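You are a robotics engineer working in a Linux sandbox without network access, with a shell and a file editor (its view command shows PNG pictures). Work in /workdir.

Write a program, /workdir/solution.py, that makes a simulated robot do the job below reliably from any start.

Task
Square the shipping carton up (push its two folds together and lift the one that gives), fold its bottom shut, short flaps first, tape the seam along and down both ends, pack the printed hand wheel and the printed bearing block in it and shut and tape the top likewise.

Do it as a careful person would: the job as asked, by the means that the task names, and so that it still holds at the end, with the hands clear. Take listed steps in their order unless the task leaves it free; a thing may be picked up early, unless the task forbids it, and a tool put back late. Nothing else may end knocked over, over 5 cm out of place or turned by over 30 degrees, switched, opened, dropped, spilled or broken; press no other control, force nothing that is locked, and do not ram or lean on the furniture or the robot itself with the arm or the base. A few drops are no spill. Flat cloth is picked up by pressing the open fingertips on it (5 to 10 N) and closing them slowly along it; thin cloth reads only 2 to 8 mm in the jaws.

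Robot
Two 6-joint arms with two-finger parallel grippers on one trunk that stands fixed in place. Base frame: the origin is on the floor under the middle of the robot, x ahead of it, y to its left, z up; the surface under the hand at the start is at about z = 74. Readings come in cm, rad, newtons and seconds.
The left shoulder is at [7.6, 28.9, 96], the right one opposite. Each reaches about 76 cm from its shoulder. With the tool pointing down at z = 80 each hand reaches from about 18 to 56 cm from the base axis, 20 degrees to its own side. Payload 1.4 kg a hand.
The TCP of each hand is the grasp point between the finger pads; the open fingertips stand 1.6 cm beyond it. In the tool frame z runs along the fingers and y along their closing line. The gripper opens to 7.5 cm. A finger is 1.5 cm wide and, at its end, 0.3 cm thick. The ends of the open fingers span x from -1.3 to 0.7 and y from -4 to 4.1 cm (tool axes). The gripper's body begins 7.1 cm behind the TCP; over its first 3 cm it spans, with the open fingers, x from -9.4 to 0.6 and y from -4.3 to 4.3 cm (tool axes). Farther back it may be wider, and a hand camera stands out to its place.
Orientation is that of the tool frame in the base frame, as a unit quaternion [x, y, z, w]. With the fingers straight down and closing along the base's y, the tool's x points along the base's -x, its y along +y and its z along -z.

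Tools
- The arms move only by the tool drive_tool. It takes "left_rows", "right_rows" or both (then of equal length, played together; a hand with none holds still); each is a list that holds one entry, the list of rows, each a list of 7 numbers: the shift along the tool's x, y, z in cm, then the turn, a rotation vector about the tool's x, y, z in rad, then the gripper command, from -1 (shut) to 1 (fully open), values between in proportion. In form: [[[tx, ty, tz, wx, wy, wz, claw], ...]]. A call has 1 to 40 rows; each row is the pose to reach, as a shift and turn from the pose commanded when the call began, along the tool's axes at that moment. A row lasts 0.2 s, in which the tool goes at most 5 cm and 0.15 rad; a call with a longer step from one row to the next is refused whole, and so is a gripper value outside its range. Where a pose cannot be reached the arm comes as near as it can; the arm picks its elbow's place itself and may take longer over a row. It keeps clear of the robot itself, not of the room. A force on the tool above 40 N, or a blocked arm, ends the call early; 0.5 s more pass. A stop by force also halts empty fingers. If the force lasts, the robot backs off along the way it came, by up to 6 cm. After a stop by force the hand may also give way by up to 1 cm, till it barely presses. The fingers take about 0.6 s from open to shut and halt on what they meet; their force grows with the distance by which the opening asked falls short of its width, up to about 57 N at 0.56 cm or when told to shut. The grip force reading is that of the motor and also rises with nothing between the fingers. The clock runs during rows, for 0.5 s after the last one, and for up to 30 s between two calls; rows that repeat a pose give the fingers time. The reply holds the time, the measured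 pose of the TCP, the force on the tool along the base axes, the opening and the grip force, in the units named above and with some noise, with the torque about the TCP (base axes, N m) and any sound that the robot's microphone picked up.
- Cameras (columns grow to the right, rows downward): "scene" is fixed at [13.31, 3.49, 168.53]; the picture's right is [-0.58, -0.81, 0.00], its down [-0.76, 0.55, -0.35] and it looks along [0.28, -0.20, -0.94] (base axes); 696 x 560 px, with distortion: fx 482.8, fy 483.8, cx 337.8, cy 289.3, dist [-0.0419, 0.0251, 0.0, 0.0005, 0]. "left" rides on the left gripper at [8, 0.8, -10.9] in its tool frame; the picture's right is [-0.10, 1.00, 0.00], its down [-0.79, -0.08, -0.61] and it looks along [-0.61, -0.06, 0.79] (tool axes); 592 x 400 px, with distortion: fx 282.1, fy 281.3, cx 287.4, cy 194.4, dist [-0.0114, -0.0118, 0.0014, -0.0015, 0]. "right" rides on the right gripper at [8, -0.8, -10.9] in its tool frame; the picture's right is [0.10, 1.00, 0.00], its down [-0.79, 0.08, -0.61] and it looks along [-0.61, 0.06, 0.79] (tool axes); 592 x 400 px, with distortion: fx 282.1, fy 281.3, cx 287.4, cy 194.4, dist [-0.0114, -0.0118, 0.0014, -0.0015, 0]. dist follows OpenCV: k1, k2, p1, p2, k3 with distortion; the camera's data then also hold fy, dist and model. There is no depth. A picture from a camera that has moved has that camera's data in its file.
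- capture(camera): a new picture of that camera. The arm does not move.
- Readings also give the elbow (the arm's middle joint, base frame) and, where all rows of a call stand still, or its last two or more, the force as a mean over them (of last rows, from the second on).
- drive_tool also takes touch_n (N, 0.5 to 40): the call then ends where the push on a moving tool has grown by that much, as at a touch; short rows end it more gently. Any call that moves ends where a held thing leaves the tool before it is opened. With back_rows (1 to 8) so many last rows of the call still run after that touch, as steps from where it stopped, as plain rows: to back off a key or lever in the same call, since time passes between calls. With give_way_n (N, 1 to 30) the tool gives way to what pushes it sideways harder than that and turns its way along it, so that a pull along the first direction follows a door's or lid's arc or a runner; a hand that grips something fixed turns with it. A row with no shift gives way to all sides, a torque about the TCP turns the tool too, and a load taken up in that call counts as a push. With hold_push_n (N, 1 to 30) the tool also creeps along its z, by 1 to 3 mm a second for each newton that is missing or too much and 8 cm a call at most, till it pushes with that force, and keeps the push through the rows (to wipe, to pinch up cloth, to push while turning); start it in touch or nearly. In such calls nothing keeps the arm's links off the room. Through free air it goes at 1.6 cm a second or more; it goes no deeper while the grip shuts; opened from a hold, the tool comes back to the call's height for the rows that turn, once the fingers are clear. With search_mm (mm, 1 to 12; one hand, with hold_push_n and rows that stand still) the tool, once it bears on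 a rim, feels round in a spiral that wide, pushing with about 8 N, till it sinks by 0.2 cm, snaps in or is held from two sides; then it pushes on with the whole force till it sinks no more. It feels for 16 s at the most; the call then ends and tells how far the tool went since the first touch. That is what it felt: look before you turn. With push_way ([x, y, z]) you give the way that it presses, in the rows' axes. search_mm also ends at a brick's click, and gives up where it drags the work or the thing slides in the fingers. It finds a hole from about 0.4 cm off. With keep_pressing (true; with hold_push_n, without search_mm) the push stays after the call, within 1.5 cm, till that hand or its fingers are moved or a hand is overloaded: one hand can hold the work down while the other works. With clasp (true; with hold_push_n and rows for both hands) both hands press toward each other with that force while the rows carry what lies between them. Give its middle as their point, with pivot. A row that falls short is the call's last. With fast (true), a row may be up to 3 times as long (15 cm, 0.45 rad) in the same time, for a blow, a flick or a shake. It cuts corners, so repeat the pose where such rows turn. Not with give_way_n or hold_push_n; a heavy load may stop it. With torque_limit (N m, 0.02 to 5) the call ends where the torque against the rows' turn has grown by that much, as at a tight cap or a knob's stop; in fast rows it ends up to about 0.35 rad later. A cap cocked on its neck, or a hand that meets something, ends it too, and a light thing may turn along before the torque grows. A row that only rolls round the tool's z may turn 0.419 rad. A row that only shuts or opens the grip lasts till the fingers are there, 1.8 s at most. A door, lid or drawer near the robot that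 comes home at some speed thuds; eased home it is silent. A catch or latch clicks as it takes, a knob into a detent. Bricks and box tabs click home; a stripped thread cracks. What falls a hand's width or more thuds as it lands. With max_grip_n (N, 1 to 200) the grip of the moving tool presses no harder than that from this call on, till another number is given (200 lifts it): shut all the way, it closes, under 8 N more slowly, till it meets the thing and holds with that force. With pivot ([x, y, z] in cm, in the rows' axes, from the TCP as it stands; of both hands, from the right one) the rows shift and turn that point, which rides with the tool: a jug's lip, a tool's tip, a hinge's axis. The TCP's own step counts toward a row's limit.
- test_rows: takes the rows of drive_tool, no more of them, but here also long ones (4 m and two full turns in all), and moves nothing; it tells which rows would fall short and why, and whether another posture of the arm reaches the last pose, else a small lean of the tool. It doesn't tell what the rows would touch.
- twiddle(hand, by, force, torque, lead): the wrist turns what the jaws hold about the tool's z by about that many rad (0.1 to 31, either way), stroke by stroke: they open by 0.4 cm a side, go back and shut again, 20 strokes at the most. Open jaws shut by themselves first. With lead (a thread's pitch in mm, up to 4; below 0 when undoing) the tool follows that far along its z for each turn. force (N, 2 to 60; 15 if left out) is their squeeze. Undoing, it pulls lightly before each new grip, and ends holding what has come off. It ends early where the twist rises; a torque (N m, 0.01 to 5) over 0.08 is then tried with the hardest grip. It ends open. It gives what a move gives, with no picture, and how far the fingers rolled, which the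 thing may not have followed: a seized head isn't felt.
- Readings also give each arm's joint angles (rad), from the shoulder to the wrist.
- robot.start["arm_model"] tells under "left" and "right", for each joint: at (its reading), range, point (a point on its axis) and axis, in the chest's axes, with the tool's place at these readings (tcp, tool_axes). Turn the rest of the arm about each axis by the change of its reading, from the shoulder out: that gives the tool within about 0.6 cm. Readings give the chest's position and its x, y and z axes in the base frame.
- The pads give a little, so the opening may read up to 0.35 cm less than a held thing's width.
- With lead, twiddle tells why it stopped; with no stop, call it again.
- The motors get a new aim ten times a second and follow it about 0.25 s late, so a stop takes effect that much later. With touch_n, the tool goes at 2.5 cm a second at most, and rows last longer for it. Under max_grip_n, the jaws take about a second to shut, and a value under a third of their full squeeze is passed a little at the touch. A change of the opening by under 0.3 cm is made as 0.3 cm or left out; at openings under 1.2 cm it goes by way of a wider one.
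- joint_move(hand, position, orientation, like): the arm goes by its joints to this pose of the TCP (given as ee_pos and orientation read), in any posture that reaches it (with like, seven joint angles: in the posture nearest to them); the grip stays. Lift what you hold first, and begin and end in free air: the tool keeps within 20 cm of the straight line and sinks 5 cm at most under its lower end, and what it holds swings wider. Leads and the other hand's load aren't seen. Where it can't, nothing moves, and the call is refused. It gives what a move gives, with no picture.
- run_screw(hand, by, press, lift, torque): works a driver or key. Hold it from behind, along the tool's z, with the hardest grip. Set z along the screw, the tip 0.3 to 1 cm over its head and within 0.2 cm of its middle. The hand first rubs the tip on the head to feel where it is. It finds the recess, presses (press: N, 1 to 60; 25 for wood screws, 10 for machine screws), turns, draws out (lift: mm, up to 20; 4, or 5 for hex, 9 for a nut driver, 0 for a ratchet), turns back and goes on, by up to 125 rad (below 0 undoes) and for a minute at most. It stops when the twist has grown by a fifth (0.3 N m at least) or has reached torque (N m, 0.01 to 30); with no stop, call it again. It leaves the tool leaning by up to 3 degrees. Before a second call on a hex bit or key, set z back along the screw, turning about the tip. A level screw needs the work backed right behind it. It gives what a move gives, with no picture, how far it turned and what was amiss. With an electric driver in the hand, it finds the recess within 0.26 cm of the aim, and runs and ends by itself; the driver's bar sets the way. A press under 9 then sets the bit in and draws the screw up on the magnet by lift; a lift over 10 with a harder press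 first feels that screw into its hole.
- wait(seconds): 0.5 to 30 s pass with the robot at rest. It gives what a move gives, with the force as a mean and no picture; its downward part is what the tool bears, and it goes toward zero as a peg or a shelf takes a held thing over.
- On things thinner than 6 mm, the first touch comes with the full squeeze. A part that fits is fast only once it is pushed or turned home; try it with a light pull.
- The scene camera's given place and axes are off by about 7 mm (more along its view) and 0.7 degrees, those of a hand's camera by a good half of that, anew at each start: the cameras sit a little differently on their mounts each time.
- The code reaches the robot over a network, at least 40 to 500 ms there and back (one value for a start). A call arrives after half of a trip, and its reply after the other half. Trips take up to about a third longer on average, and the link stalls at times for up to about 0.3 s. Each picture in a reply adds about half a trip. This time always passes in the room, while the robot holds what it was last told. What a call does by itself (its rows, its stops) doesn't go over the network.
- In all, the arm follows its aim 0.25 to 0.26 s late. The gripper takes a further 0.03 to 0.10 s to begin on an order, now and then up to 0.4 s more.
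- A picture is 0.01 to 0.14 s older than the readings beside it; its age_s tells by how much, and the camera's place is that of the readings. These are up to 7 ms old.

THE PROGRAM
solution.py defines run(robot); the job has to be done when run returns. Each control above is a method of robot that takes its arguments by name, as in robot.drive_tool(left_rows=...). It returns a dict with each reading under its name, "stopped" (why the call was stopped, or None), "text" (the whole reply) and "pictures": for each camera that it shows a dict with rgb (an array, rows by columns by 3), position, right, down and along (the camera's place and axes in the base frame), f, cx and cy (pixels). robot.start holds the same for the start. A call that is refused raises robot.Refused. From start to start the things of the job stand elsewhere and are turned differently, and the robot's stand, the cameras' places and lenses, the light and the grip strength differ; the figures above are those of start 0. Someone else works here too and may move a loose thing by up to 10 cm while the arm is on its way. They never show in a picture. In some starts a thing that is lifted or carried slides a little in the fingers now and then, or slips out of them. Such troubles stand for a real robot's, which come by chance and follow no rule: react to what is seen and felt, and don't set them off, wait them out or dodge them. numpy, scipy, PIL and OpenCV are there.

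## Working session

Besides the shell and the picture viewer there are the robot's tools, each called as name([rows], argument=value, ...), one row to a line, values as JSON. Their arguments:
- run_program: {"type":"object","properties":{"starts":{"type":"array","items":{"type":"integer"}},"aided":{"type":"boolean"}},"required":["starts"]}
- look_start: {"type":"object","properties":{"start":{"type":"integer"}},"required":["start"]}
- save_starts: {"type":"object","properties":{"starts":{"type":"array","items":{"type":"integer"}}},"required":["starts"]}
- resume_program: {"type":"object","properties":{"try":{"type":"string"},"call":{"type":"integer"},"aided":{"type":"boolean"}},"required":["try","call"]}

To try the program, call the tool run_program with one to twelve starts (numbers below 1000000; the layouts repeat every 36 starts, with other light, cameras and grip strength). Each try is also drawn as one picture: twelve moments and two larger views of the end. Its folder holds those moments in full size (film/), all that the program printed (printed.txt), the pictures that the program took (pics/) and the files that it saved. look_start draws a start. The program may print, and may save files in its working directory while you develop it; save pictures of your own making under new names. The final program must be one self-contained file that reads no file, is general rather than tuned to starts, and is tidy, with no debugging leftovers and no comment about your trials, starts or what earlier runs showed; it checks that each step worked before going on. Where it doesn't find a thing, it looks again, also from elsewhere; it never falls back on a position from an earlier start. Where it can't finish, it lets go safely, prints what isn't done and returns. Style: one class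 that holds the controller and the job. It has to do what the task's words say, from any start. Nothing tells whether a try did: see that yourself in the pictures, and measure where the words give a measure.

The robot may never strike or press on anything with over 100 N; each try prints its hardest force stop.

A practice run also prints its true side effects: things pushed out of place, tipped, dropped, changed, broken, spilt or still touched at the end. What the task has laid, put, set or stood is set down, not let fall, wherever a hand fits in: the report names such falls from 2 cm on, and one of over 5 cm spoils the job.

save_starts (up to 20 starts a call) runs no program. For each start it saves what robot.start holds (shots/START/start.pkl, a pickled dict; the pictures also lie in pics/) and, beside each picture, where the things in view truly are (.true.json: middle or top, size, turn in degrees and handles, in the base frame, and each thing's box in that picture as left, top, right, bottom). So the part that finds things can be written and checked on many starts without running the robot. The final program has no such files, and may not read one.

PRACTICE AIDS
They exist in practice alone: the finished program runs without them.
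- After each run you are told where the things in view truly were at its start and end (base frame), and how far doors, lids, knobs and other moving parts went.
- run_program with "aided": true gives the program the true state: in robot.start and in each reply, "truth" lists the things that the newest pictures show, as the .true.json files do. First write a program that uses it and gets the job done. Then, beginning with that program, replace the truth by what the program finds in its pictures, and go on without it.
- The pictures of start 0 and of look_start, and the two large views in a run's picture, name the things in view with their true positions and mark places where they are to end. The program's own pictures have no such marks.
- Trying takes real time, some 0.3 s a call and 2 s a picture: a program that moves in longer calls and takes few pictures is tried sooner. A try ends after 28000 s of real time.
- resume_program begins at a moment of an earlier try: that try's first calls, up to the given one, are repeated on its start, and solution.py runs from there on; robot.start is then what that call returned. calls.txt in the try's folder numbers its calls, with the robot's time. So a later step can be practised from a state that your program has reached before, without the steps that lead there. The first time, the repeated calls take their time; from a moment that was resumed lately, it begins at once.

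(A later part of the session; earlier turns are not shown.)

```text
truly, at the end (base frame, cm): shipping carton middle [39.2, -17.7, 79.0], turned 179.0 degrees; printed hand wheel middle [27.6, 5.6, 75.5], turned 99.0 degrees; shipping carton inside top [39.2, -10.0, 74.8], turned 179.0 degrees; printed bearing block middle [25.6, -3.0, 75.4], turned -176.0 degrees; shipping carton front top flap middle [39.2, -17.6, 87.6], turned to 0.4 degrees (shut 90.0, open 0.0); shipping carton left top flap middle [49.7, -10.1, 87.2], turned to 1.4 degrees (shut 90.0, open 0.0); red tape gun middle [40.5, -48.5, 76.9], turned 25.0 degrees; shipping carton left wall middle [49.8, -10.1, 79.0], turned to 88.6 degrees (shut 90.0, open 0.0); shipping carton front bottom flap middle [39.2, -13.9, 74.2], turned to 90.5 degrees (shut 90.0, open 0.0); shipping carton left bottom flap middle [46.0, -10.2, 74.8], turned to 93.2 degrees (shut 90.0, open 0.0); shipping carton right bottom flap middle [32.2, -9.8, 75.0], turned to 96.0 degrees (shut 90.0, open 0.0); shipping carton right top flap middle [28.5, -9.9, 87.2], turned to 1.2 degrees (shut 90.0, open 0.0); shipping carton back bottom flap middle [39.0, -6.1, 74.2], turned to 90.6 degrees (shut 90.0, open 0.0); shipping carton right wall middle [28.4, -9.8, 79.0], turned to 88.6 degrees (shut 90.0, open 0.0); shipping carton back top flap middle [39.0, -2.4, 87.6], turned to 0.9 degrees (shut 90.0, open 0.0); shipping carton back wall middle [39.0, -2.3, 79.0], turned to 91.4 degrees (shut 90.0, open 0.0)
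truly, parts that move: shipping carton left bottom flap turns from 90 (shut) to 0 (open) degrees: 0 at the start, 0 to 158.2 on the way, 93.2 at the end; shipping carton left wall turns from 90 (shut) to 0 (open) degrees: 2 at the start, 2 to 135 on the way, 88.6 at the end; shipping carton front bottom flap turns from 90 (shut) to 0 (open) degrees: 0 at the start, 0 to 90.6 on the way, 90.5 at the end; shipping carton left top flap turns from 90 (shut) to 0 (open) degrees: 0 at the start, -4.7 to 6.3 on the way, 1.4 at the end; shipping carton front top flap turns from 90 (shut) to 0 (open) degrees: 0 at the start, -0.8 to 4.3 on the way, 0.4 at the end; shipping carton back bottom flap turns from 90 (shut) to 0 (open) degrees: 0 at the start, -4.9 to 90.7 on the way, 90.6 at the end; shipping carton back wall turns from 90 (shut) to 0 (open) degrees: 178 at the start, 45 to 178 on the way, 91.4 at the end; shipping carton back top flap turns from 90 (shut) to 0 (open) degrees: 0 at the start, 0 to 3.3 on the way, 0.9 at the end
Not done: could not pack the block nor do what comes after it. Last trouble: the block is out of reach

start 381: the program ran to its end; ended at 1289 s after 454 calls; force stops 0; side effects: none; picture: runs/134_start381/film.png
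truly, at the start (base frame, cm): shipping carton middle [50.4, -4.7, 74.2], turned -108.0 degrees; printed hand wheel middle [32.1, 0.6, 75.5], turned -149.0 degrees; shipping carton inside top [46.4, -3.4, 81.8], turned -108.0 degrees; printed bearing block middle [55.4, 13.3, 75.7], turned -18.0 degrees; shipping carton back bottom flap middle [37.6, -16.3, 75.1], turned to 0.0 degrees (shut 90.0, open 0.0); shipping carton front bottom flap middle [42.2, -2.1, 74.2], turned to 0.0 degrees (shut 90.0, open 0.0); shipping carton back wall middle [45.8, -19.0, 75.1], turned to 178.0 degrees (shut 90.0, open 0.0); shipping carton left bottom flap middle [43.5, 0.7, 74.8], turned to 0.0 degrees (shut 90.0, open 0.0); shipping carton left wall middle [51.4, -1.8, 74.8], turned to 2.0 degrees (shut 90.0, open 0.0); shipping carton back top flap middle [54.0, -21.6, 75.1], turned to 0.0 degrees (shut 90.0, open 0.0); shipping carton front top flap middle [58.7, -7.4, 74.2], turned to 0.0 degrees (shut 90.0, open 0.0); shipping carton left top flap middle [59.2, -4.4, 74.8], turned to 0.0 degrees (shut 90.0, open 0.0); red tape gun middle [47.3, -41.4, 76.9], turned 26.0 degrees
truly, at the end (base frame, cm): shipping carton middle [46.6, 6.3, 79.0], turned -14.0 degrees; printed hand wheel middle [40.2, -2.8, 76.2], turned -42.0 degrees; red tape gun middle [47.3, -41.7, 76.9], turned 26.0 degrees; stepper driver middle [41.5, -59.0, 75.1], turned 82.0 degrees; stepper driver middle [48.9, -59.0, 75.1], turned -5.0 degrees; stepper driver middle [45.2, -64.5, 75.1], turned -98.0 degrees; stepper driver middle [37.7, -64.5, 75.1], turned -90.0 degrees; stepper driver middle [52.7, -64.5, 75.1], turned 100.0 degrees; control unit middle [48.2, -81.0, 78.6], turned -90.0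 degrees; fan mount middle [34.2, -81.0, 74.7], turned -90.0 degrees; shipping carton back wall middle [43.1, -8.7, 79.0], turned to 91.3 degrees (shut 90.0, open 0.0); shipping carton back top flap middle [44.0, -5.0, 83.8], turned to 90.4 degrees (shut 90.0, open 0.0); shipping carton back bottom flap middle [44.0, -5.0, 74.2], turned to 90.0 degrees (shut 90.0, open 0.0); shipping carton right top flap middle [51.5, -2.9, 83.2], turned to 93.4 degrees (shut 90.0, open 0.0); shipping carton right wall middle [55.2, -3.8, 79.0], turned to 88.7 degrees (shut 90.0, open 0.0)
truly, parts that move: shipping carton back bottom flap turns from 90 (shut) to 0 (open) degrees: 0 at the start, -7.1 to 90.7 on the way, 90 at the end; shipping carton front bottom flap turns from 90 (shut) to 0 (open) degrees: 0 at the start, -0.3 to 90.6 on the way, 90.1 at the end; shipping carton back wall turns from 90 (shut) to 0 (open) degrees: 178 at the start, 45 to 178 on the way, 91.3 at the end; shipping carton left bottom flap turns from 90 (shut) to 0 (open) degrees: 0 at the start, 0 to 159 on the way, 89.8 at the end; shipping carton left wall turns from 90 (shut) to 0 (open) degrees: 2 at the start, 2 to 135 on the way, 88.7 at the end; shipping carton back top flap turns from 90 (shut) to 0 (open) degrees: 0 at the start, -0.7 to 90.5 on the way, 90.4 at the end; shipping carton front top flap turns from 90 (shut) to 0 (open) degrees: 0 at the start, 0 to 90.6 on the way, 90.6 at the end; shipping carton left top flap turns from 90 (shut) to 0 (open) degrees: 0 at the start, -6.8 to 156.5 on the way, 96.3 at the end
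Done: the carton is packed and taped.

start 382: the program ran to its end; ended at 1254 s after 451 calls; force stops 0; side effects: none; picture: runs/134_start382/film.png
truly, at the start (base frame, cm): shipping carton middle [53.2, -10.5, 74.2], turned -90.0 degrees; printed hand wheel middle [39.6, 14.7, 75.5], turned -90.0 degrees; shipping carton inside top [49.0, -10.5, 81.8], turned -90.0 degrees; printed bearing block middle [64.1, 8.9, 75.7], turned -167.0 degrees; shipping carton front bottom flap middle [44.6, -10.5, 74.2], turned to 0.0 degrees (shut 90.0, open 0.0); shipping carton left bottom flap middle [45.0, -7.5, 74.8], turned to 0.0 degrees (shut 90.0, open 0.0); shipping carton back bottom flap middle [44.6, -25.5, 75.1], turned to 0.0 degrees (shut 90.0, open 0.0); shipping carton left wall middle [53.2, -7.5, 74.8], turned to 2.0 degrees (shut 90.0, open 0.0); shipping carton back wall middle [53.2, -25.5, 75.1], turned to 178.0 degrees (shut 90.0, open 0.0); shipping carton left top flap middle [61.4, -7.5, 74.8], turned to 0.0 degrees (shut 90.0, open 0.0); shipping carton front top flap middle [61.8, -10.5, 74.2], turned to 0.0 degrees (shut 90.0, open 0.0); shipping carton back top flap middle [61.8, -25.5, 75.1], turned to 0.0 degrees (shut 90.0, open 0.0)
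truly, at the end (base frame, cm): shipping carton middle [49.4, 8.4, 79.0], turned -16.0 degrees; shipping carton inside top [47.3, 1.0, 74.8], turned -16.0 degrees; printed bearing block middle [45.7, 5.4, 76.4], turned -16.0 degrees; red tape gun middle [56.5, -49.5, 76.9], turned 11.0 degrees; stepper driver middle [51.5, -64.0, 75.1], turned 82.0 degrees; stepper driver middle [58.9, -64.0, 75.1], turned -5.0 degrees; stepper driver middle [47.7, -69.5, 75.1], turned -90.0 degrees; stepper driver middle [55.2, -69.5, 75.1], turned -98.0 degrees; stepper driver middle [62.7, -69.5, 75.1], turned 100.0 degrees; fan mount middle [44.2, -86.0, 74.7], turned -90.0 degrees; control unit middle [58.2, -86.0, 78.6], turned -90.0 degrees
truly, parts that move: shipping carton front bottom flap turns from 90 (shut) to 0 (open) degrees: 0 at the start, -0.4 to 90.6 on the way, 90 at the end; shipping carton left bottom flap turns from 90 (shut) to 0 (open) degrees: 0 at the start, 0 to 159.1 on the way, 90 at the end; shipping carton back bottom flap turns from 90 (shut) to 0 (open) degrees: 0 at the start, -5.8 to 90.7 on the way, 90 at the end; shipping carton left wall turns from 90 (shut) to 0 (open) degrees: 2 at the start, 2 to 135 on the way, 89.7 at the end; shipping carton back wall turns from 90 (shut) to 0 (open) degrees: 178 at the start, 45 to 178 on the way, 90.2 at the end; shipping carton left top flap turns from 90 (shut) to 0 (open) degrees: 0 at the start, -5.9 to 156.1 on the way, 96.1 at the end; shipping carton front top flap turns from 90 (shut) to 0 (open) degrees: 0 at the start, -0.4 to 90.7 on the way, 90.7 at the end; shipping carton back top flap turns from 90 (shut) to 0 (open) degrees: 0 at the start, -0.9 to 90.7 on the way, 90.5 at the end
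Done: the carton is packed and taped.

start 383: the program ran to its end; ended at 1153 s after 438 calls; force stops 0; side effects: none; picture: runs/134_start383/film.png
truly, at the start (base frame, cm): shipping carton middle [37.5, -5.7, 74.2], turned -97.0 degrees; printed hand wheel middle [52.8, 17.6, 75.5], turned 126.0 degrees; shipping carton inside top [33.3, -5.1, 81.8], turned -97.0 degrees; printed bearing block middle [41.9, 17.5, 75.7], turned -157.0 degrees; shipping carton back wall middle [35.7, -20.5, 75.1], turned to 178.0 degrees (shut 90.0, open 0.0); shipping carton back bottom flap middle [27.1, -19.5, 75.1], turned to 0.0 degrees (shut 90.0, open 0.0); shipping carton back top flap middle [44.2, -21.6, 75.1], turned to 0.0 degrees (shut 90.0, open 0.0); shipping carton left wall middle [37.9, -2.7, 74.8], turned to 2.0 degrees (shut 90.0, open 0.0); shipping carton front bottom flap middle [28.9, -4.6, 74.2], turned to 0.0 degrees (shut 90.0, open 0.0); shipping carton front top flap middle [46.1, -6.7, 74.2], turned to 0.0 degrees (shut 90.0, open 0.0); shipping carton left bottom flap middle [29.7, -1.7, 74.8], turned to 0.0 degrees (shut 90.0, open 0.0); shipping carton left top flap middle [46.1, -3.7, 74.8], turned to 0.0 degrees (shut 90.0, open 0.0); red tape gun middle [47.8, -44.7, 76.9], turned -9.0 degrees; carton leaflet middle [73.5, -12.7, 87.3], turned -85.0 degrees
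truly, at the end (base frame, cm): shipping carton middle [42.3, -14.6, 79.0], turned 163.0 degrees; printed hand wheel middle [48.8, -5.5, 76.2], turned 60.0 degrees; red tape gun middle [47.5, -44.1, 76.9], turned -8.0 degrees; stepper driver middle [41.5, -59.0, 75.1], turned 82.0 degrees; stepper driver middle [48.9, -59.0, 75.1], turned -5.0 degrees; stepper driver middle [37.7, -64.5, 75.1], turned -90.0 degrees; stepper driver middle [45.2, -64.5, 75.1], turned -98.0 degrees; stepper driver middle [52.7, -64.5, 75.1], turned 100.0 degrees; shipping carton front top flap middle [43.4, -11.0, 83.8], turned to 90.4 degrees (shut 90.0, open 0.0); shipping carton left top flap middle [50.9, -9.4, 83.1], turned to 94.7 degrees (shut 90.0, open 0.0); shipping carton left wall middle [54.6, -10.4, 79.0], turned to 88.2 degrees (shut 90.0, open 0.0); control unit middle [48.2, -81.0, 78.6], turned -90.0 degrees; shipping carton right top flap middle [37.9, -5.1, 83.2], turned to 92.7 degrees (shut 90.0, open 0.0); shipping carton back top flap middle [45.3, -3.5, 83.8], turned to 90.5 degrees (shut 90.0, open 0.0); shipping carton right wall middle [34.2, -4.0, 79.0], turned to 88.2 degrees (shut 90.0, open 0.0)
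truly, parts that move: shipping carton back wall turns from 90 (shut) to 0 (open) degrees: 178 at the start, 45 to 178 on the way, 91.8 at the end; shipping carton back bottom flap turns from 90 (shut) to 0 (open) degrees: 0 at the start, -6 to 90.6 on the way, 90.1 at the end; shipping carton back top flap turns from 90 (shut) to 0 (open) degrees: 0 at the start, -1.5 to 90.5 on the way, 90.5 at the end; shipping carton left wall turns from 90 (shut) to 0 (open) degrees: 2 at the start, 2 to 135 on the way, 88.2 at the end; shipping carton front bottom flap turns from 90 (shut) to 0 (open) degrees: 0 at the start, -0.9 to 90.5 on the way, 90.1 at the end; shipping carton front top flap turns from 90 (shut) to 0 (open) degrees: 0 at the start, -0.8 to 90.5 on the way, 90.4 at the end; shipping carton left bottom flap turns from 90 (shut) to 0 (open) degrees: 0 at the start, 0 to 157.5 on the way, 89.8 at the end; shipping carton left top flap turns from 90 (shut) to 0 (open) degrees: 0 at the start, -6 to 155.6 on the way, 94.7 at the end
Done: the carton is packed and taped.

start 384: the program ran to its end; ended at 146 s after 66 calls; force stops 0; side effects: none; picture: runs/134_start384/film.png
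truly, at the start (base frame, cm): shipping carton middle [53.2, -15.5, 74.2], turned -90.0 degrees; printed hand wheel middle [51.7, 12.2, 75.5], turned -105.0 degrees; shipping carton inside top [49.0, -15.5, 81.8], turned -90.0 degrees; printed bearing block middle [68.2, -0.7, 75.7], turned 129.0 degrees; shipping carton front bottom flap middle [44.6, -15.5, 74.2], turned to 0.0 degrees (shut 90.0, open 0.0); shipping carton back bottom flap middle [44.6, -30.5, 75.1], turned to 0.0 degrees (shut 90.0, open 0.0); shipping carton left bottom flap middle [45.0, -12.5, 74.8], turned to 0.0 degrees (shut 90.0, open 0.0); shipping carton back wall middle [53.2, -30.5, 75.1], turned to 178.0 degrees (shut 90.0, open 0.0); shipping carton left wall middle [53.2, -12.5, 74.8], turned to 2.0 degrees (shut 90.0, open 0.0); shipping carton left top flap middle [61.4, -12.5, 74.8], turned to 0.0 degrees (shut 90.0, open 0.0); shipping carton front top flap middle [61.8, -15.5, 74.2], turned to 0.0 degrees (shut 90.0, open 0.0); shipping carton back top flap middle [61.8, -30.5, 75.1], turned to 0.0 degrees (shut 90.0, open 0.0)
truly, at the end (base frame, cm): shipping carton middle [53.2, -15.5, 74.2], turned -90.0 degrees; printed hand wheel middle [51.7, 12.2, 75.5], turned -105.0 degrees; shipping carton inside top [49.0, -15.5, 81.8], turned -90.0 degrees; printed bearing block middle [69.9, -0.4, 75.7], turned 120.0 degrees; red tape gun middle [56.6, -54.1, 76.9], turned 10.0 degrees; stepper driver middle [51.5, -69.0, 75.1], turned 82.0 degrees; shipping carton back bottom flap middle [44.6, -30.5, 75.1], turned to 0.0 degrees (shut 90.0, open 0.0); shipping carton right wall middle [53.2, -33.5, 74.4], turned to 2.0 degrees (shut 90.0, open 0.0); shipping carton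 back wall middle [53.2, -30.5, 75.1], turned to 178.0 degrees (shut 90.0, open 0.0); stepper driver middle [47.7, -74.5, 75.1], turned -90.0 degrees; stepper driver middle [58.9, -69.0, 75.1], turned -5.0 degrees; shipping carton right top flap middle [61.4, -33.5, 74.4], turned to -0.0 degrees (shut 90.0, open 0.0); stepper driver middle [55.2, -74.5, 75.1], turned -98.0 degrees; shipping carton back top flap middle [61.8, -30.5, 75.1], turned to 0.0 degrees (shut 90.0, open 0.0); stepper driver middle [62.7, -74.5, 75.1], turned 100.0 degrees; shipping carton front bottom flap middle [44.6, -15.5, 74.2], turned to 0.0 degrees (shut 90.0, open 0.0)
truly, parts that move: shipping carton front bottom flap turns from 90 (shut) to 0 (open) degrees: 0 at the start, 0 to 0 on the way, 0 at the end; shipping carton back bottom flap turns from 90 (shut) to 0 (open) degrees: 0 at the start, 0 to 0 on the way, 0 at the end; shipping carton left bottom flap turns from 90 (shut) to 0 (open) degrees: 0 at the start, 0 to 0 on the way, 0 at the end; shipping carton back wall turns from 90 (shut) to 0 (open) degrees: 178 at the start, 178 to 178 on the way, 178 at the end; shipping carton left wall turns from 90 (shut) to 0 (open) degrees: 2 at the start, 2 to 2 on the way, 2 at the end; shipping carton left top flap turns from 90 (shut) to 0 (open) degrees: 0 at the start, 0 to 0 on the way, 0 at the end; shipping carton front top flap turns from 90 (shut) to 0 (open) degrees: 0 at the start, 0 to 0 on the way, 0 at the end; shipping carton back top flap turns from 90 (shut) to 0 (open) degrees: 0 at the start, 0 to 0 on the way, 0 at the end
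Not done: could not open the flat carton nor do what comes after it. Last trouble: the block is out of reach

start 385: the program ran to its end; ended at 1245 s after 451 calls; force stops 0; side effects: none; picture: runs/134_start385/film.png
truly, at the start (base frame, cm): shipping carton middle [42.5, -15.6, 74.2], turned -75.0 degrees; printed hand wheel middle [38.2, 5.2, 75.5], turned -135.0 degrees; shipping carton inside top [38.5, -16.7, 81.8], turned -75.0 degrees; printed bearing block middle [62.6, -6.3, 75.7], turned 27.0 degrees; shipping carton front bottom flap middle [34.2, -17.8, 74.2], turned to 0.0 degrees (shut 90.0, open 0.0); shipping carton left bottom flap middle [33.8, -14.8, 74.8], turned to 0.0 degrees (shut 90.0, open 0.0); shipping carton back bottom flap middle [38.1, -32.3, 75.1], turned to 0.0 degrees (shut 90.0, open 0.0); shipping carton left wall middle [41.7, -12.7, 74.8], turned to 2.0 degrees (shut 90.0, open 0.0); shipping carton back wall middle [46.4, -30.0, 75.1], turned to 178.0 degrees (shut 90.0, open 0.0); shipping carton left top flap middle [49.7, -10.5, 74.8], turned to 0.0 degrees (shut 90.0, open 0.0); shipping carton front top flap middle [50.9, -13.3, 74.2], turned to 0.0 degrees (shut 90.0, open 0.0); shipping carton back top flap middle [54.8, -27.8, 75.1], turned to 0.0 degrees (shut 90.0, open 0.0)
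truly, at the end (base frame, cm): shipping carton middle [48.7, 8.0, 79.0], turned -14.0 degrees; printed hand wheel middle [42.3, -1.4, 76.2], turned -4.0 degrees; shipping carton inside top [46.8, 0.6, 74.8], turned -14.0 degrees; red tape gun middle [56.9, -54.4, 76.9], turned -2.0 degrees; stepper driver middle [46.5, -69.0, 75.1], turned 82.0 degrees; stepper driver middle [53.9, -69.0, 75.1], turned -5.0 degrees; stepper driver middle [50.2, -74.5, 75.1], turned -98.0 degrees; stepper driver middle [57.7, -74.5, 75.1], turned 100.0 degrees; control unit middle [53.2, -91.0, 78.6], turned -90.0 degrees
truly, parts that move: shipping carton front bottom flap turns from 90 (shut) to 0 (open) degrees: 0 at the start, -0.4 to 90.6 on the way, 90.1 at the end; shipping carton left bottom flap turns from 90 (shut) to 0 (open) degrees: 0 at the start, 0 to 159 on the way, 89.9 at the end; shipping carton back bottom flap turns from 90 (shut) to 0 (open) degrees: 0 at the start, -5.5 to 90.6 on the way, 90.1 at the end; shipping carton left wall turns from 90 (shut) to 0 (open) degrees: 2 at the start, 2 to 135 on the way, 89.2 at the end; shipping carton back wall turns from 90 (shut) to 0 (open) degrees: 178 at the start, 45 to 178 on the way, 90.8 at the end; shipping carton left top flap turns from 90 (shut) to 0 (open) degrees: 0 at the start, -6.1 to 155.8 on the way, 94.7 at the end; shipping carton front top flap turns from 90 (shut) to 0 (open) degrees: 0 at the start, -0.6 to 90.6 on the way, 90.6 at the end; shipping carton back top flap turns from 90 (shut) to 0 (open) degrees: 0 at the start, -0.6 to 90.6 on the way, 90.6 at the end
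Done: the carton is packed and taped.
```

```bash
cd /workdir && sed -n 1,198p src/4_steps.py
```

```text
    # ---------------------------------------------------------------- the wheel and the block

    @staticmethod
    def grasps(name, thing, most_tilt=50):
        """Poses from which to take a part, the most upright first. A far part may be taken short of its middle."""
        found = []
        turns = product((thing.yaw, thing.yaw + 180), (0, -20, 20), (0, 1.1, 2)) if name == "block" else product(
            range(-150, 151, 15), [0], (0, 0.9))
        for (yaw, skew, short), pitch, roll in product(turns, (0, 15, -15, 30, -30, 40, 44, 48), (0, 12, -12)):
            if np.hypot(pitch, roll) <= most_tilt:
                R = Rz(yaw + skew) @ Ry(-pitch) @ Rx(roll) @ DOWN
                place = thing.centre + 0.8 * R[:, 2] - short * heading(yaw)
                place[2] = TABLE + 0.9 + abs(roll) / 20 - 0.2 * short
                cost = 6 * short ** 2 if name == "block" else 50 * short + abs(yaw) / 30
                found.append((cost + abs(pitch) + 2 * abs(roll) + abs(skew), (place - R @ TIP, R)))
        return [pose for _, pose in sorted(found, key=lambda grasp: grasp[0])]

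    def best_grasp(self, name, then, most_tilt=50):
        """Ease, and the hand and pose (or None) for taking a part, such that then(hand, grip) finds a way on."""
        thing, best = self.things[name], (0, None)
        for pose, hand in product(self.grasps(name, thing, most_tilt), HANDS):
            if inverse(hand, pose)[1] > 0.02:
                ease = self.ease(hand, [pose, self.above(pose)], 7.5, (name, "arm"))
                ease *= 0.5 ** sum(by == hand and max(apart(pose, other) / V(3, 0.5)) < 1
                                   for by, other in self.failed_grasps)
                if ease > best[0]:
                    ease = min(ease, then(hand, self.in_hand(thing, pose))[0])
                best = top_rated(best, (ease, (hand, pose)))
                if ease >= 0.7:
                    break
        return best

    @staticmethod
    def in_hand(thing, pose):
        """A thing's middle and axes in the tool's axes."""
        return pose[1].T @ (thing.centre - pose[0]), pose[1].T @ Rz(thing.yaw)

    def placing(self, hand, name, grip, spot):
        """Ease and pose for setting a part down at a spot."""
        middle, axes = grip
        radial = azimuth(spot - SHOULDER * V(1, -SIDE[hand], 1)) - azimuth(axes[1]) + 90
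        options = []
        for off in (0, -25, 25, -50, 50):
            R = Rz(radial + off) @ axes.T
            down = (spot + 0.2 * Z - R @ middle, R)
            options.append((self.ease(hand, [down, self.above(down)], 7, (name, "arm")) - abs(off) / 500, down))
        return top_rated(options)

    @staticmethod
    def above(pose, height=6):
        return pose[0] + height * unit(Z - pose[1][:, 2]), pose[1]

    def pick(self, name, then, most_tilt=50):
        """Takes a part. Gives the hand and how it holds the part."""
        grasp = self.best_grasp(name, then, most_tilt)[1]
        if grasp is None:
            raise Trouble("the " + name + " is out of reach")
        (hand, pose), planned = grasp, self.things[name]
        self.failed_grasps.append(grasp)
        self.give_room(hand)
        self.travel({hand: (*self.above(pose), 7.5)})
        thing = self.see_close(hand, name)
        turn = Rz(thing.yaw - planned.yaw)
        pose = (thing.centre + turn @ (pose[0] - planned.centre), turn @ pose[1])
        grip = self.take(hand, name, thing, pose, thing.centre)
        self.failed_grasps.pop()
        self.follow({hand: [self.above(pose, 3.2)]})
        return hand, grip

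    def take(self, hand, name, thing, pose, spot):
        """Shuts the fingers on a part and gives how they hold it. After a trouble it is to be set down at the spot."""
        self.follow({hand: [(*self.above(pose, 4), 7.5), pose]}, speed=1.5)
        del self.things[name]
        if self.grip(0, hand, force=25) < 0.6:
            self.follow({hand: [(*pose, 7.5), self.above(pose)]})
            raise Trouble("the fingers missed the " + name)
        grip = self.in_hand(thing, pose)
        self.load[hand] = np.array([[*grip[0], 1.2]])
        self.put_down[hand] = lambda: self.set_down(hand, name, grip, spot)
        return grip

    def free_spot(self, name, outlines, hands):
        """The best place for a part outside these outlines and near to these hands, and how much better it is."""
        spots = np.array([self.things[name].centre] + [
            (x, y, TABLE + SIZE[name][2] / 2) for x in np.arange(self.edge + 3.5, 62, 1)
            for y in np.arange(self.side - 3.5, -35, -1) if x < self.foot(y) - 4 or y > self.leaflet.centre[1] + 28])
        hulls = [cv2.convexHull(np.float32(outline[..., :2]).reshape(-1, 2))
                 for outline in outlines + [panels(self.carton)]]
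        room = np.array([min(-cv2.pointPolygonTest(hull, tuple(spot[:2]), True) for hull in hulls) for spot in spots])
        room -= SIZE[name][0] / 2
        for ball in np.vstack([thing_balls(other, thing) for other, thing in self.things.items() if other != name]):
            room[1:] = np.minimum(room[1:], np.linalg.norm(spots[1:] - ball[:3], axis=1) - ball[3] - 3.5)
        far = sum(np.maximum(np.hypot(spots[:, 0] - 6, spots[:, 1] - 30 * SIDE[hand]) - 54, 0) for hand in hands)
        brink = np.maximum(5.5 - np.minimum(spots[:, 0] - self.edge, self.side - spots[:, 1]), 0)
        merit = np.minimum(room, 2.5) - 0.25 * (far + np.maximum(29 - spots[:, 0], 0)) - 0.3 * brink
        best = 1 + np.argmax((merit - 0.01 * np.linalg.norm(spots - spots[0], axis=1))[1:])
        return spots[best], merit[best] - merit[0]

    def store(self, name, spot):
        hand, grip = self.pick(name, lambda hand, grip: self.placing(hand, name, grip, spot))
        self.set_down(hand, name, grip, spot)

    def set_down(self, hand, name, grip, spot):
        load, self.load[hand] = self.load[hand], None
        pose = self.placing(hand, name, grip, spot)[1]
        self.load[hand] = load
        self.travel({hand: self.above(pose, 3.2)}, speed=2)
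        self.follow({hand: [pose]}, speed=1.2)
        self.let_go(hand, name)
        self.things[name] = Thing(spot, azimuth(pose[1] @ grip[1][:, 0]))
        self.follow({hand: [self.above(pose)]}, hold=0)

    def let_go(self, hand, name):
        if self.now[hand + "_width"] < 0.6:
            raise Trouble("the " + name + " slipped out")
        self.grip(min(self.now[hand + "_width"] + 1.6, 7.5), hand)
        self.load[hand] = None
        del self.put_down[hand]

    def clear_away(self, outlines):
        """Moves the parts that lie within these outlines or far off."""
        for name in sorted(set(PARTS) & set(self.things), key=lambda part: -self.things[part].centre[0]):
            spot, gain = self.free_spot(name, outlines, ("left",))
            if gain > 1.3:
                self.store(name, spot)

    def in_carton(self, pitch, height, aside=0.0, roll=0.0):
        """A pose in the open carton. Hand and camera just fit between its ends, so the pitch sets how far along."""
        place = self.carton.centre * V(1, 1, 0) + self.seam_axes() @ V(0.19 * pitch - 0.2, aside, TABLE + height)
        return place, self.seam_axes() @ Rx(roll) @ leaning(X, pitch)

    def way_in(self, pitch):
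        pitch = min(pitch, 20)
        return [(self.in_carton(pitch, 22)[0], self.in_carton(pitch + 12, 22)[1]), self.in_carton(pitch, 13)]

    def enter(self, hand, over, inside):
        def leave():
            self.follow({hand: [inside, over[:2]] if self.tip(hand)[2] < inside[0][2] else [over[:2]]}, hold=0)
        self.travel({hand: over}, speed=3)
        self.check_carton()
        self.way_out[hand] = leave
        self.follow({hand: [inside]}, speed=1.5, hold=0)

    def packing(self, hand, name, grip, pitches=(0, 8, 15, 20)):
        """Ease and poses for setting a part on the carton's floor: the block by one wall, the wheel by the other."""
        (middle, axes), options = grip, []
        for pitch in pitches:
            place, R = self.in_carton(pitch, 2 * BOARD + 0.3, *((-3.2, -11) if name == "block" else (2.2, 11)))
            poses = self.way_in(pitch) + [(place + (np.abs((R @ axes)[2]) @ SIZE[name] / 2 - (R @ middle)[2]) * Z, R)]
            level = np.degrees(np.arccos(min((poses[1][1] @ axes)[2, 2], 1)))
            options.append((self.ease(hand, poses, 3.0, ("carton", "arm", name)) - pitch / 200 - level / 150, poses))
        return top_rated(options)

    def pack(self, name):
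        def then(hand, grip):
            return self.packing(hand, name, grip)
        direct, spot = self.best_grasp(name, then, 33)[0], self.free_spot(name, [], HANDS)[0]
        if direct < min(0.5, self.best_grasp(name, lambda hand, grip: self.placing(hand, name, grip, spot))[0]):
            self.store(name, spot)
        hand, grip = self.pick(name, then, 33)
        over, inside, down = then(hand, grip)[1]
        self.enter(hand, over, inside)
        self.lay_in(hand, name, [down])

    def lay_in(self, hand, name, way):
        self.follow({hand: way}, speed=1.2)
        if apart(self.reading(hand), way[-1])[0] > 2.5:
            raise Trouble("the " + name + " does not go into the carton")
        self.let_go(hand, name)
        self.packed.add(name)
        self.way_out.pop(hand)()
        self.find(name)

    def repack(self, name):
        """Takes up a part that has fallen into the carton and sets it in its place."""
        def grasp():
            along, aside, _ = (self.things[name].centre - self.carton.centre) @ self.seam_axes()
            pitch, aside = np.clip((along + 0.2) / 0.19, 0, 35), np.clip(aside, -3.3, 3.3)
            place, R = self.in_carton(pitch, 2 * BOARD + 0.5 + abs(aside) / 6 + TIP[2] * cos(pitch), aside, 3.6 * aside)
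            return pitch, (place + np.clip(along, -1.5, 0) * heading(self.long_axis()), R)
        (pitch, pose), spot = grasp(), self.free_spot(name, [], HANDS)[0]
        over, inside = self.way_in(pitch)
        hand = max(HANDS[::-1], key=lambda hand: self.ease(hand, [over, inside, pose], 7.5, ("carton", "arm", name)))
        self.give_room(hand)
        self.enter(hand, (*over, 6), inside)
        self.see_close(hand, name)
        pitch, pose = grasp()
        thing = Thing(V(*pose[0][:2], TABLE + 2 * BOARD + SIZE[name][2] / 2), self.long_axis())
        place, R = self.packing(hand, name, self.take(hand, name, thing, pose, spot), [pitch])[1][2]
        self.lay_in(hand, name, [self.above(pose, 4), (place + 4 * Z, R), (place, R)])

    def leave_fallen(self, name):
        print("Not done: the", name, "fell into the carton and could not be taken up and set down there.")
        del self.things[name]
        self.packed.add(name)

    # ---------------------------------------------------------------- the flat carton
```

View /workdir/runs/134_start380/film.png

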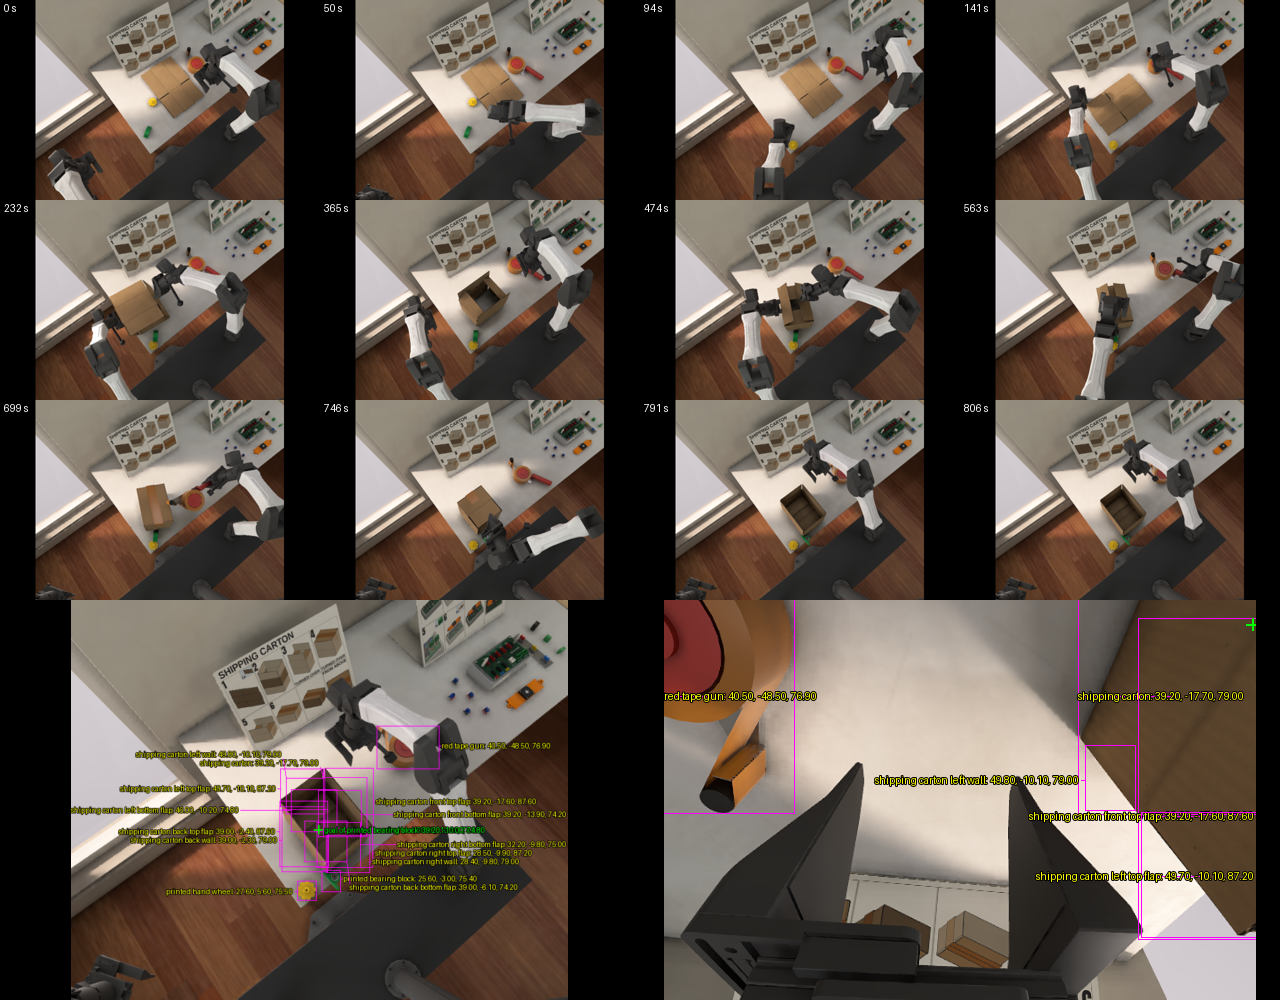

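View /workdir/runs/134_start384/film.png

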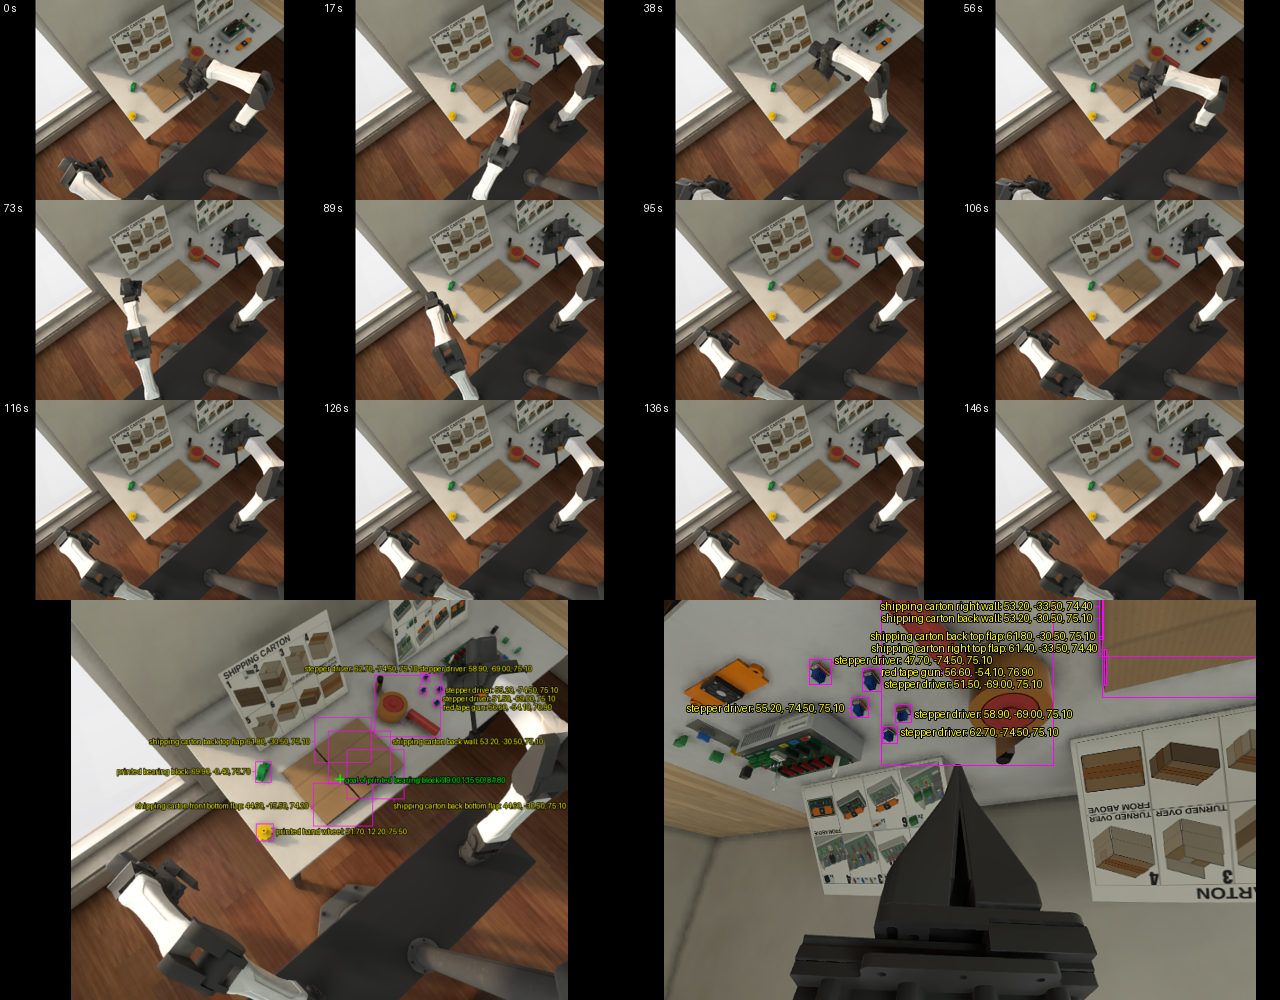

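```bash
cd /workdir && sed -n 20,40p runs/134_start384/calls.txt | tr '\n' ';'; ls runs/134_start384/pics | grep png | tr '\n' ' '; echo; ls runs/134_start380/pics | grep png | tr '\n' ' '; sed -n 199,266p src/4_steps.py; sed -n 586,660p src/4_steps.py
```

```text
20 52.8 s wait;21 53.2 s capture;22 56.0 s capture;23 59.6 s drive_tool;24 60.0 s capture;25 63.1 s capture;26 72.9 s drive_tool;27 73.3 s capture;28 75.7 s drive_tool;29 81.0 s drive_tool;30 83.5 s drive_tool;31 85.4 s wait;32 88.2 s drive_tool;33 88.6 s capture;34 91.8 s drive_tool;35 92.2 s capture;36 94.8 s wait;37 95.2 s capture;38 98.2 s wait;39 98.6 s capture;40 101.7 s wait;000_left.png 000_right.png 000_scene.png 002_scene.png 006_left.png 010_left.png 014_left.png 019_right.png 024_right.png 028_right.png 029_scene.png 031_scene.png 032_scene.png 035_left.png 043_scene.png 045_scene.png 047_scene.png 049_scene.png 051_scene.png 053_scene.png 055_scene.png 057_scene.png 059_scene.png 061_scene.png 063_scene.png 065_scene.png 067_scene.png 069_scene.png 071_scene.png 073_scene.png 075_scene.png 
000_left.png 000_right.png 000_scene.png 002_scene.png 006_left.png 010_left.png 014_left.png 019_right.png 023_right.png 027_right.png 028_scene.png 030_scene.png 031_scene.png 034_right.png 047_left.png 059_scene.png 064_scene.png 066_scene.png 071_scene.png 073_left.png 085_scene.png 125_scene.png 128_scene.png 137_scene.png 139_scene.png 152_scene.png 154_scene.png 159_scene.png 161_scene.png 166_scene.png 169_scene.png 176_scene.png 178_scene.png 197_scene.png 199_right.png 206_scene.png 209_right.png 214_scene.png 295_scene.png 297_scene.png 303_scene.png 306_scene.png 314_scene.png 316_right.png 320_scene.png 322_scene.png 324_scene.png 326_scene.png 328_scene.png 330_scene.png     def plan_stands(self):
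        """Chooses where the carton stands to be taped, bottom up and top up: a place and a yaw for each."""
        found, things, self.things = self.carton, self.things, {}
        self.load["right"] = self.gun_load(GUN_HOLD, GUN_GRIP)
        least = min(max(self.gun_pose(self.gun_home, DOWN)[0][1] + 29, -15), self.side - 12)
        for top in (False, True):
            def stand(x, y, yaw):
                self.carton = resting((x, y), Rz(yaw) @ (np.eye(3) if top else BOTTOM_UP), 90, (90, 90, 90 * top, 0))
            options, best = [], (-99, None)
            for x, y, yaw in product(max(self.edge + 11.5, 39) + np.arange(0, 7, 1.5),
                                     np.arange(least, min(6, self.side - 11), 2), range(-40, -10, 3)):
                stand(x, y, yaw)
                q, reach = self.gun_joints(FAR_WAY + NEAR_WAY)
                room = self.clearance("right", q, 2.2, ("carton", "arm")).min()
                merit = min(room, 12 * reach - 1, 2) - (0.01 if top else 0.1) * y + 0.02 * yaw - 0.05 * x
                options.append((merit, x, y, yaw))
            for merit, x, y, yaw in sorted(options, reverse=True):
                if merit > best[0]:
                    stand(x, y, yaw)
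                    ease = min(self.flap_press()[0], self.anchor_press()[0])
                    stand(x, y, yaw - 5)
                    ease = min(ease, self.fold_way("left", True)[0] + 0.5) if merit + 2 * ease - 2 > best[0] else ease
                    best = top_rated(best, (merit + 2 * ease - 2, (V(x, y, 0), yaw)))
            self.stands[top] = best[1]
        self.carton, self.things, self.load["right"] = found, things, None

    def work_room(self):
        """The outlines that the standing carton takes until the parts are packed."""
        (stand, yaw), place = self.stands[False], self.square_place()
        states = [(place, 90, 45), (place, 90, 90), (place, 61, 140), (self.pack_place(), 0, 90)]
        states += [(place + f * (stand - place), 90 + f * wrap(yaw - 90, 180), 90) for f in (0.25, 0.5, 0.75, 1)]
        return [panels(resting(at, Rz(turn) @ BOTTOM_UP, shear, (0, 0, 0, 0))) for at, turn, shear in states]

    def flat_way(self):
        """Places and yaws through which the flat carton slides to where it can be squared."""
        gun = thing_balls("gun", self.things["gun"])
        start, yaw = self.carton.centre, azimuth(self.carton.axes[:, 2])

        def gun_room(place, turn):
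            R = Rz(turn) @ self.fold_grip("right", 0)
            tip = place * V(1, 1, 0) - (LONG + SHORT + 1.5) * heading(turn + 90) + TABLE * Z
            middles, radii = arm_balls("right", inverse("right", (tip - R @ TIP, R))[0], 0)
            return (np.linalg.norm(middles[:, None] - gun[:, :3], axis=-1) - gun[:, 3] - radii[:, None]).min()
        end = V(min(max(45.5, self.edge + 12), self.foot(V(-30, 0)).min() - 14), min(self.side - 30, -17), start[2])
        while gun_room(end, 0) < 2 and end[1] < self.side - 22.5:
            end[1] += 0.5
        near = abs(yaw) < 7 and -1.5 < start[0] - end[0] < 3.5 and -2 < start[1] - end[1] < 4
        if near and start[1] < self.side - 21.5 and gun_room(start, yaw) > min(0.5, gun_room(end, 0) - 1):
            return [(start, yaw)]
        best = (-99, None)
        for bulge in product((0, -3, -6, -9), (0, 3, 6)):
            way = [(start + f * (end - start) + sin(180 * f) * V(*bulge, 0), (1 - f) * yaw)
                   for f in np.linspace(0, 1, 9)]
            room = 2.0
            for place, turn in way[1:-1]:
                box = (place + 2.5 * Z, Rz(turn), V(12.4, 18.3, 3))
                corners = place + V(*product((-12.4, 12.4), (-18.3, 18.3), [0])) @ Rz(turn).T
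                room = min(room, (box_distance(gun[:, :3], box) - gun[:, 3]).min(), place[0] - self.edge - 9,
                           (self.foot(corners[:, 1]) - corners[:, 0]).min())
            best = top_rated(best, (room - 0.1 * np.linalg.norm(bulge), way))
        return best[1]

    def make_room(self, way):
        outlines = [panels(resting(place, Rz(yaw) @ LYING, 2, (0, 0, 0, 0))) for place, yaw in way]
        place, yaw = way[-1]
        hand = place + np.array(list(product((-2, 3), (18, 23), [0]))) @ Rz(yaw).T
        self.clear_away(outlines + [hand] + self.work_room())

        self.short_folds += not long

    def clasp(self, stops):
        """Clasps the long walls with the pads of the outer fingers, and gives each hand's poses from there on. A stop
        is the share of the way, the place between the pads, the carton's yaw, the gap to its walls and the force."""
        def poses(hand, pitches):
            for share, place, yaw, gap, force in stops:
                outward = SIDE[hand] * heading(90 + yaw)
                R = Rz(yaw) @ Ry(-np.interp(share, (0, 0.6, 1), pitches)) @ Rx(-SIDE[hand] * 33) @ DOWN
                pad = place + outward * (SHORT + BOARD / 2 + gap)
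                yield *touching(hand, pad, R, -force * outward, V(0, SIDE[hand] * 3.75, 1.6)), 7.5
        choices = list(product((30, 40, 15), (0, 12, 25), (10, 25, 35)))
        ways = self.best_pair({hand: [list(poses(hand, pitches)) for pitches in choices] for hand in HANDS}, 7.5)
        self.travel({hand: ways[hand][0] for hand in HANDS})
        self.check_carton()
        self.follow({hand: ways[hand][1:3] for hand in HANDS}, speed=0.8)
        return {hand: ways[hand][3:] for hand in HANDS}

    def shove(self, place, yaw):
        """Slides the carton to a place and a yaw when its long flaps are folded."""
        shift, twist = (place - self.rim()) * V(1, 1, 0), wrap(yaw - self.long_axis(), 180)
        stops = [(0, 3, 0, 7), (0, 1, 0, 0), *[(f, 0, 5, 0) for f in np.linspace(0, 1, 7)], (1, 1, 0, 0), (1, 3, 0, 7)]
        turns = [self.long_axis() + twist * stop[0] for stop in stops]
        ways = self.clasp([(share, self.rim() + share * shift - 2 * heading(turn) + (lift - 1.9) * Z, turn, gap, force)
                           for turn, (share, gap, force, lift) in zip(turns, stops)])
        self.follow(ways, speed=1, hold=0)
        self.carton = self.carton._replace(centre=self.carton.centre + shift, axes=Rz(twist) @ self.carton.axes)

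    def tip_over(self):
        """Clasps the carton at its near upper corners. Lifted there, it swings its far lower edge back; then it is
        rolled over that edge onto its far wall."""
        self.set_flaps(0, 90)
        self.set_flaps(1, 90)
        carton, yaw, tall = self.carton, self.long_axis(), WALL + FLAP
        edge = np.clip(self.edge + 17, 44, self.foot(carton.centre[1] + V(-8, 8)).min() - 12) - tall
        corner, stops = carton.axes.T @ (Rz(yaw) @ V(2.1 - LONG, 0, WALL - 1.9)), []
        for share, gap, force, lift in [
                (0, 3, 0, 3), (0, 1, 0, 0), (0, 0, 5, 0), *[(f, 0, 5, 0.5 + 3 * f) for f in np.linspace(0.1, 0.6, 6)],
                *[(f, 0, 5, 0) for f in np.linspace(0.6, 1, 5)], (1, 0, 5, -1.3), (1, 1, 0, -1), (1, 3, 0, 3)]:
            turn = yaw * max(1 - share / 0.6, 0)
            x = np.interp(share, (0, 0.6, 1), (carton.centre[0] + LONG, edge - 2, edge))
            x += tall * sin(90 * share) - LONG * cos(90 * share)
            axes = Rz(turn) @ Ry(90 * share) @ Rz(-yaw) @ carton.axes
            tipped = resting((x, carton.centre[1]), axes, 90, carton.flaps)
            stops.append((share, tipped.centre + tipped.axes @ corner + lift * Z, turn, gap, force))
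        ways = self.clasp(stops)
        self.follow({hand: ways[hand][:6] for hand in HANDS}, speed=1, hold=3)
        self.follow({hand: ways[hand][6:-2] for hand in HANDS}, speed=1)
        self.follow({hand: ways[hand][-2:] for hand in HANDS}, speed=0.8, hold=0)
        self.carton = tipped

    def square_place(self):
        x, y, _ = np.minimum(self.stands[False][0], 45)
        return V(x, min(y, max(self.side - 24, x - 55)), 0)

    def pack_place(self):
        return V(np.clip(self.edge + 10.5, 39.5, 45), min(self.stands[False][0][1], max(self.side - 22, -10), -5), 0)
```

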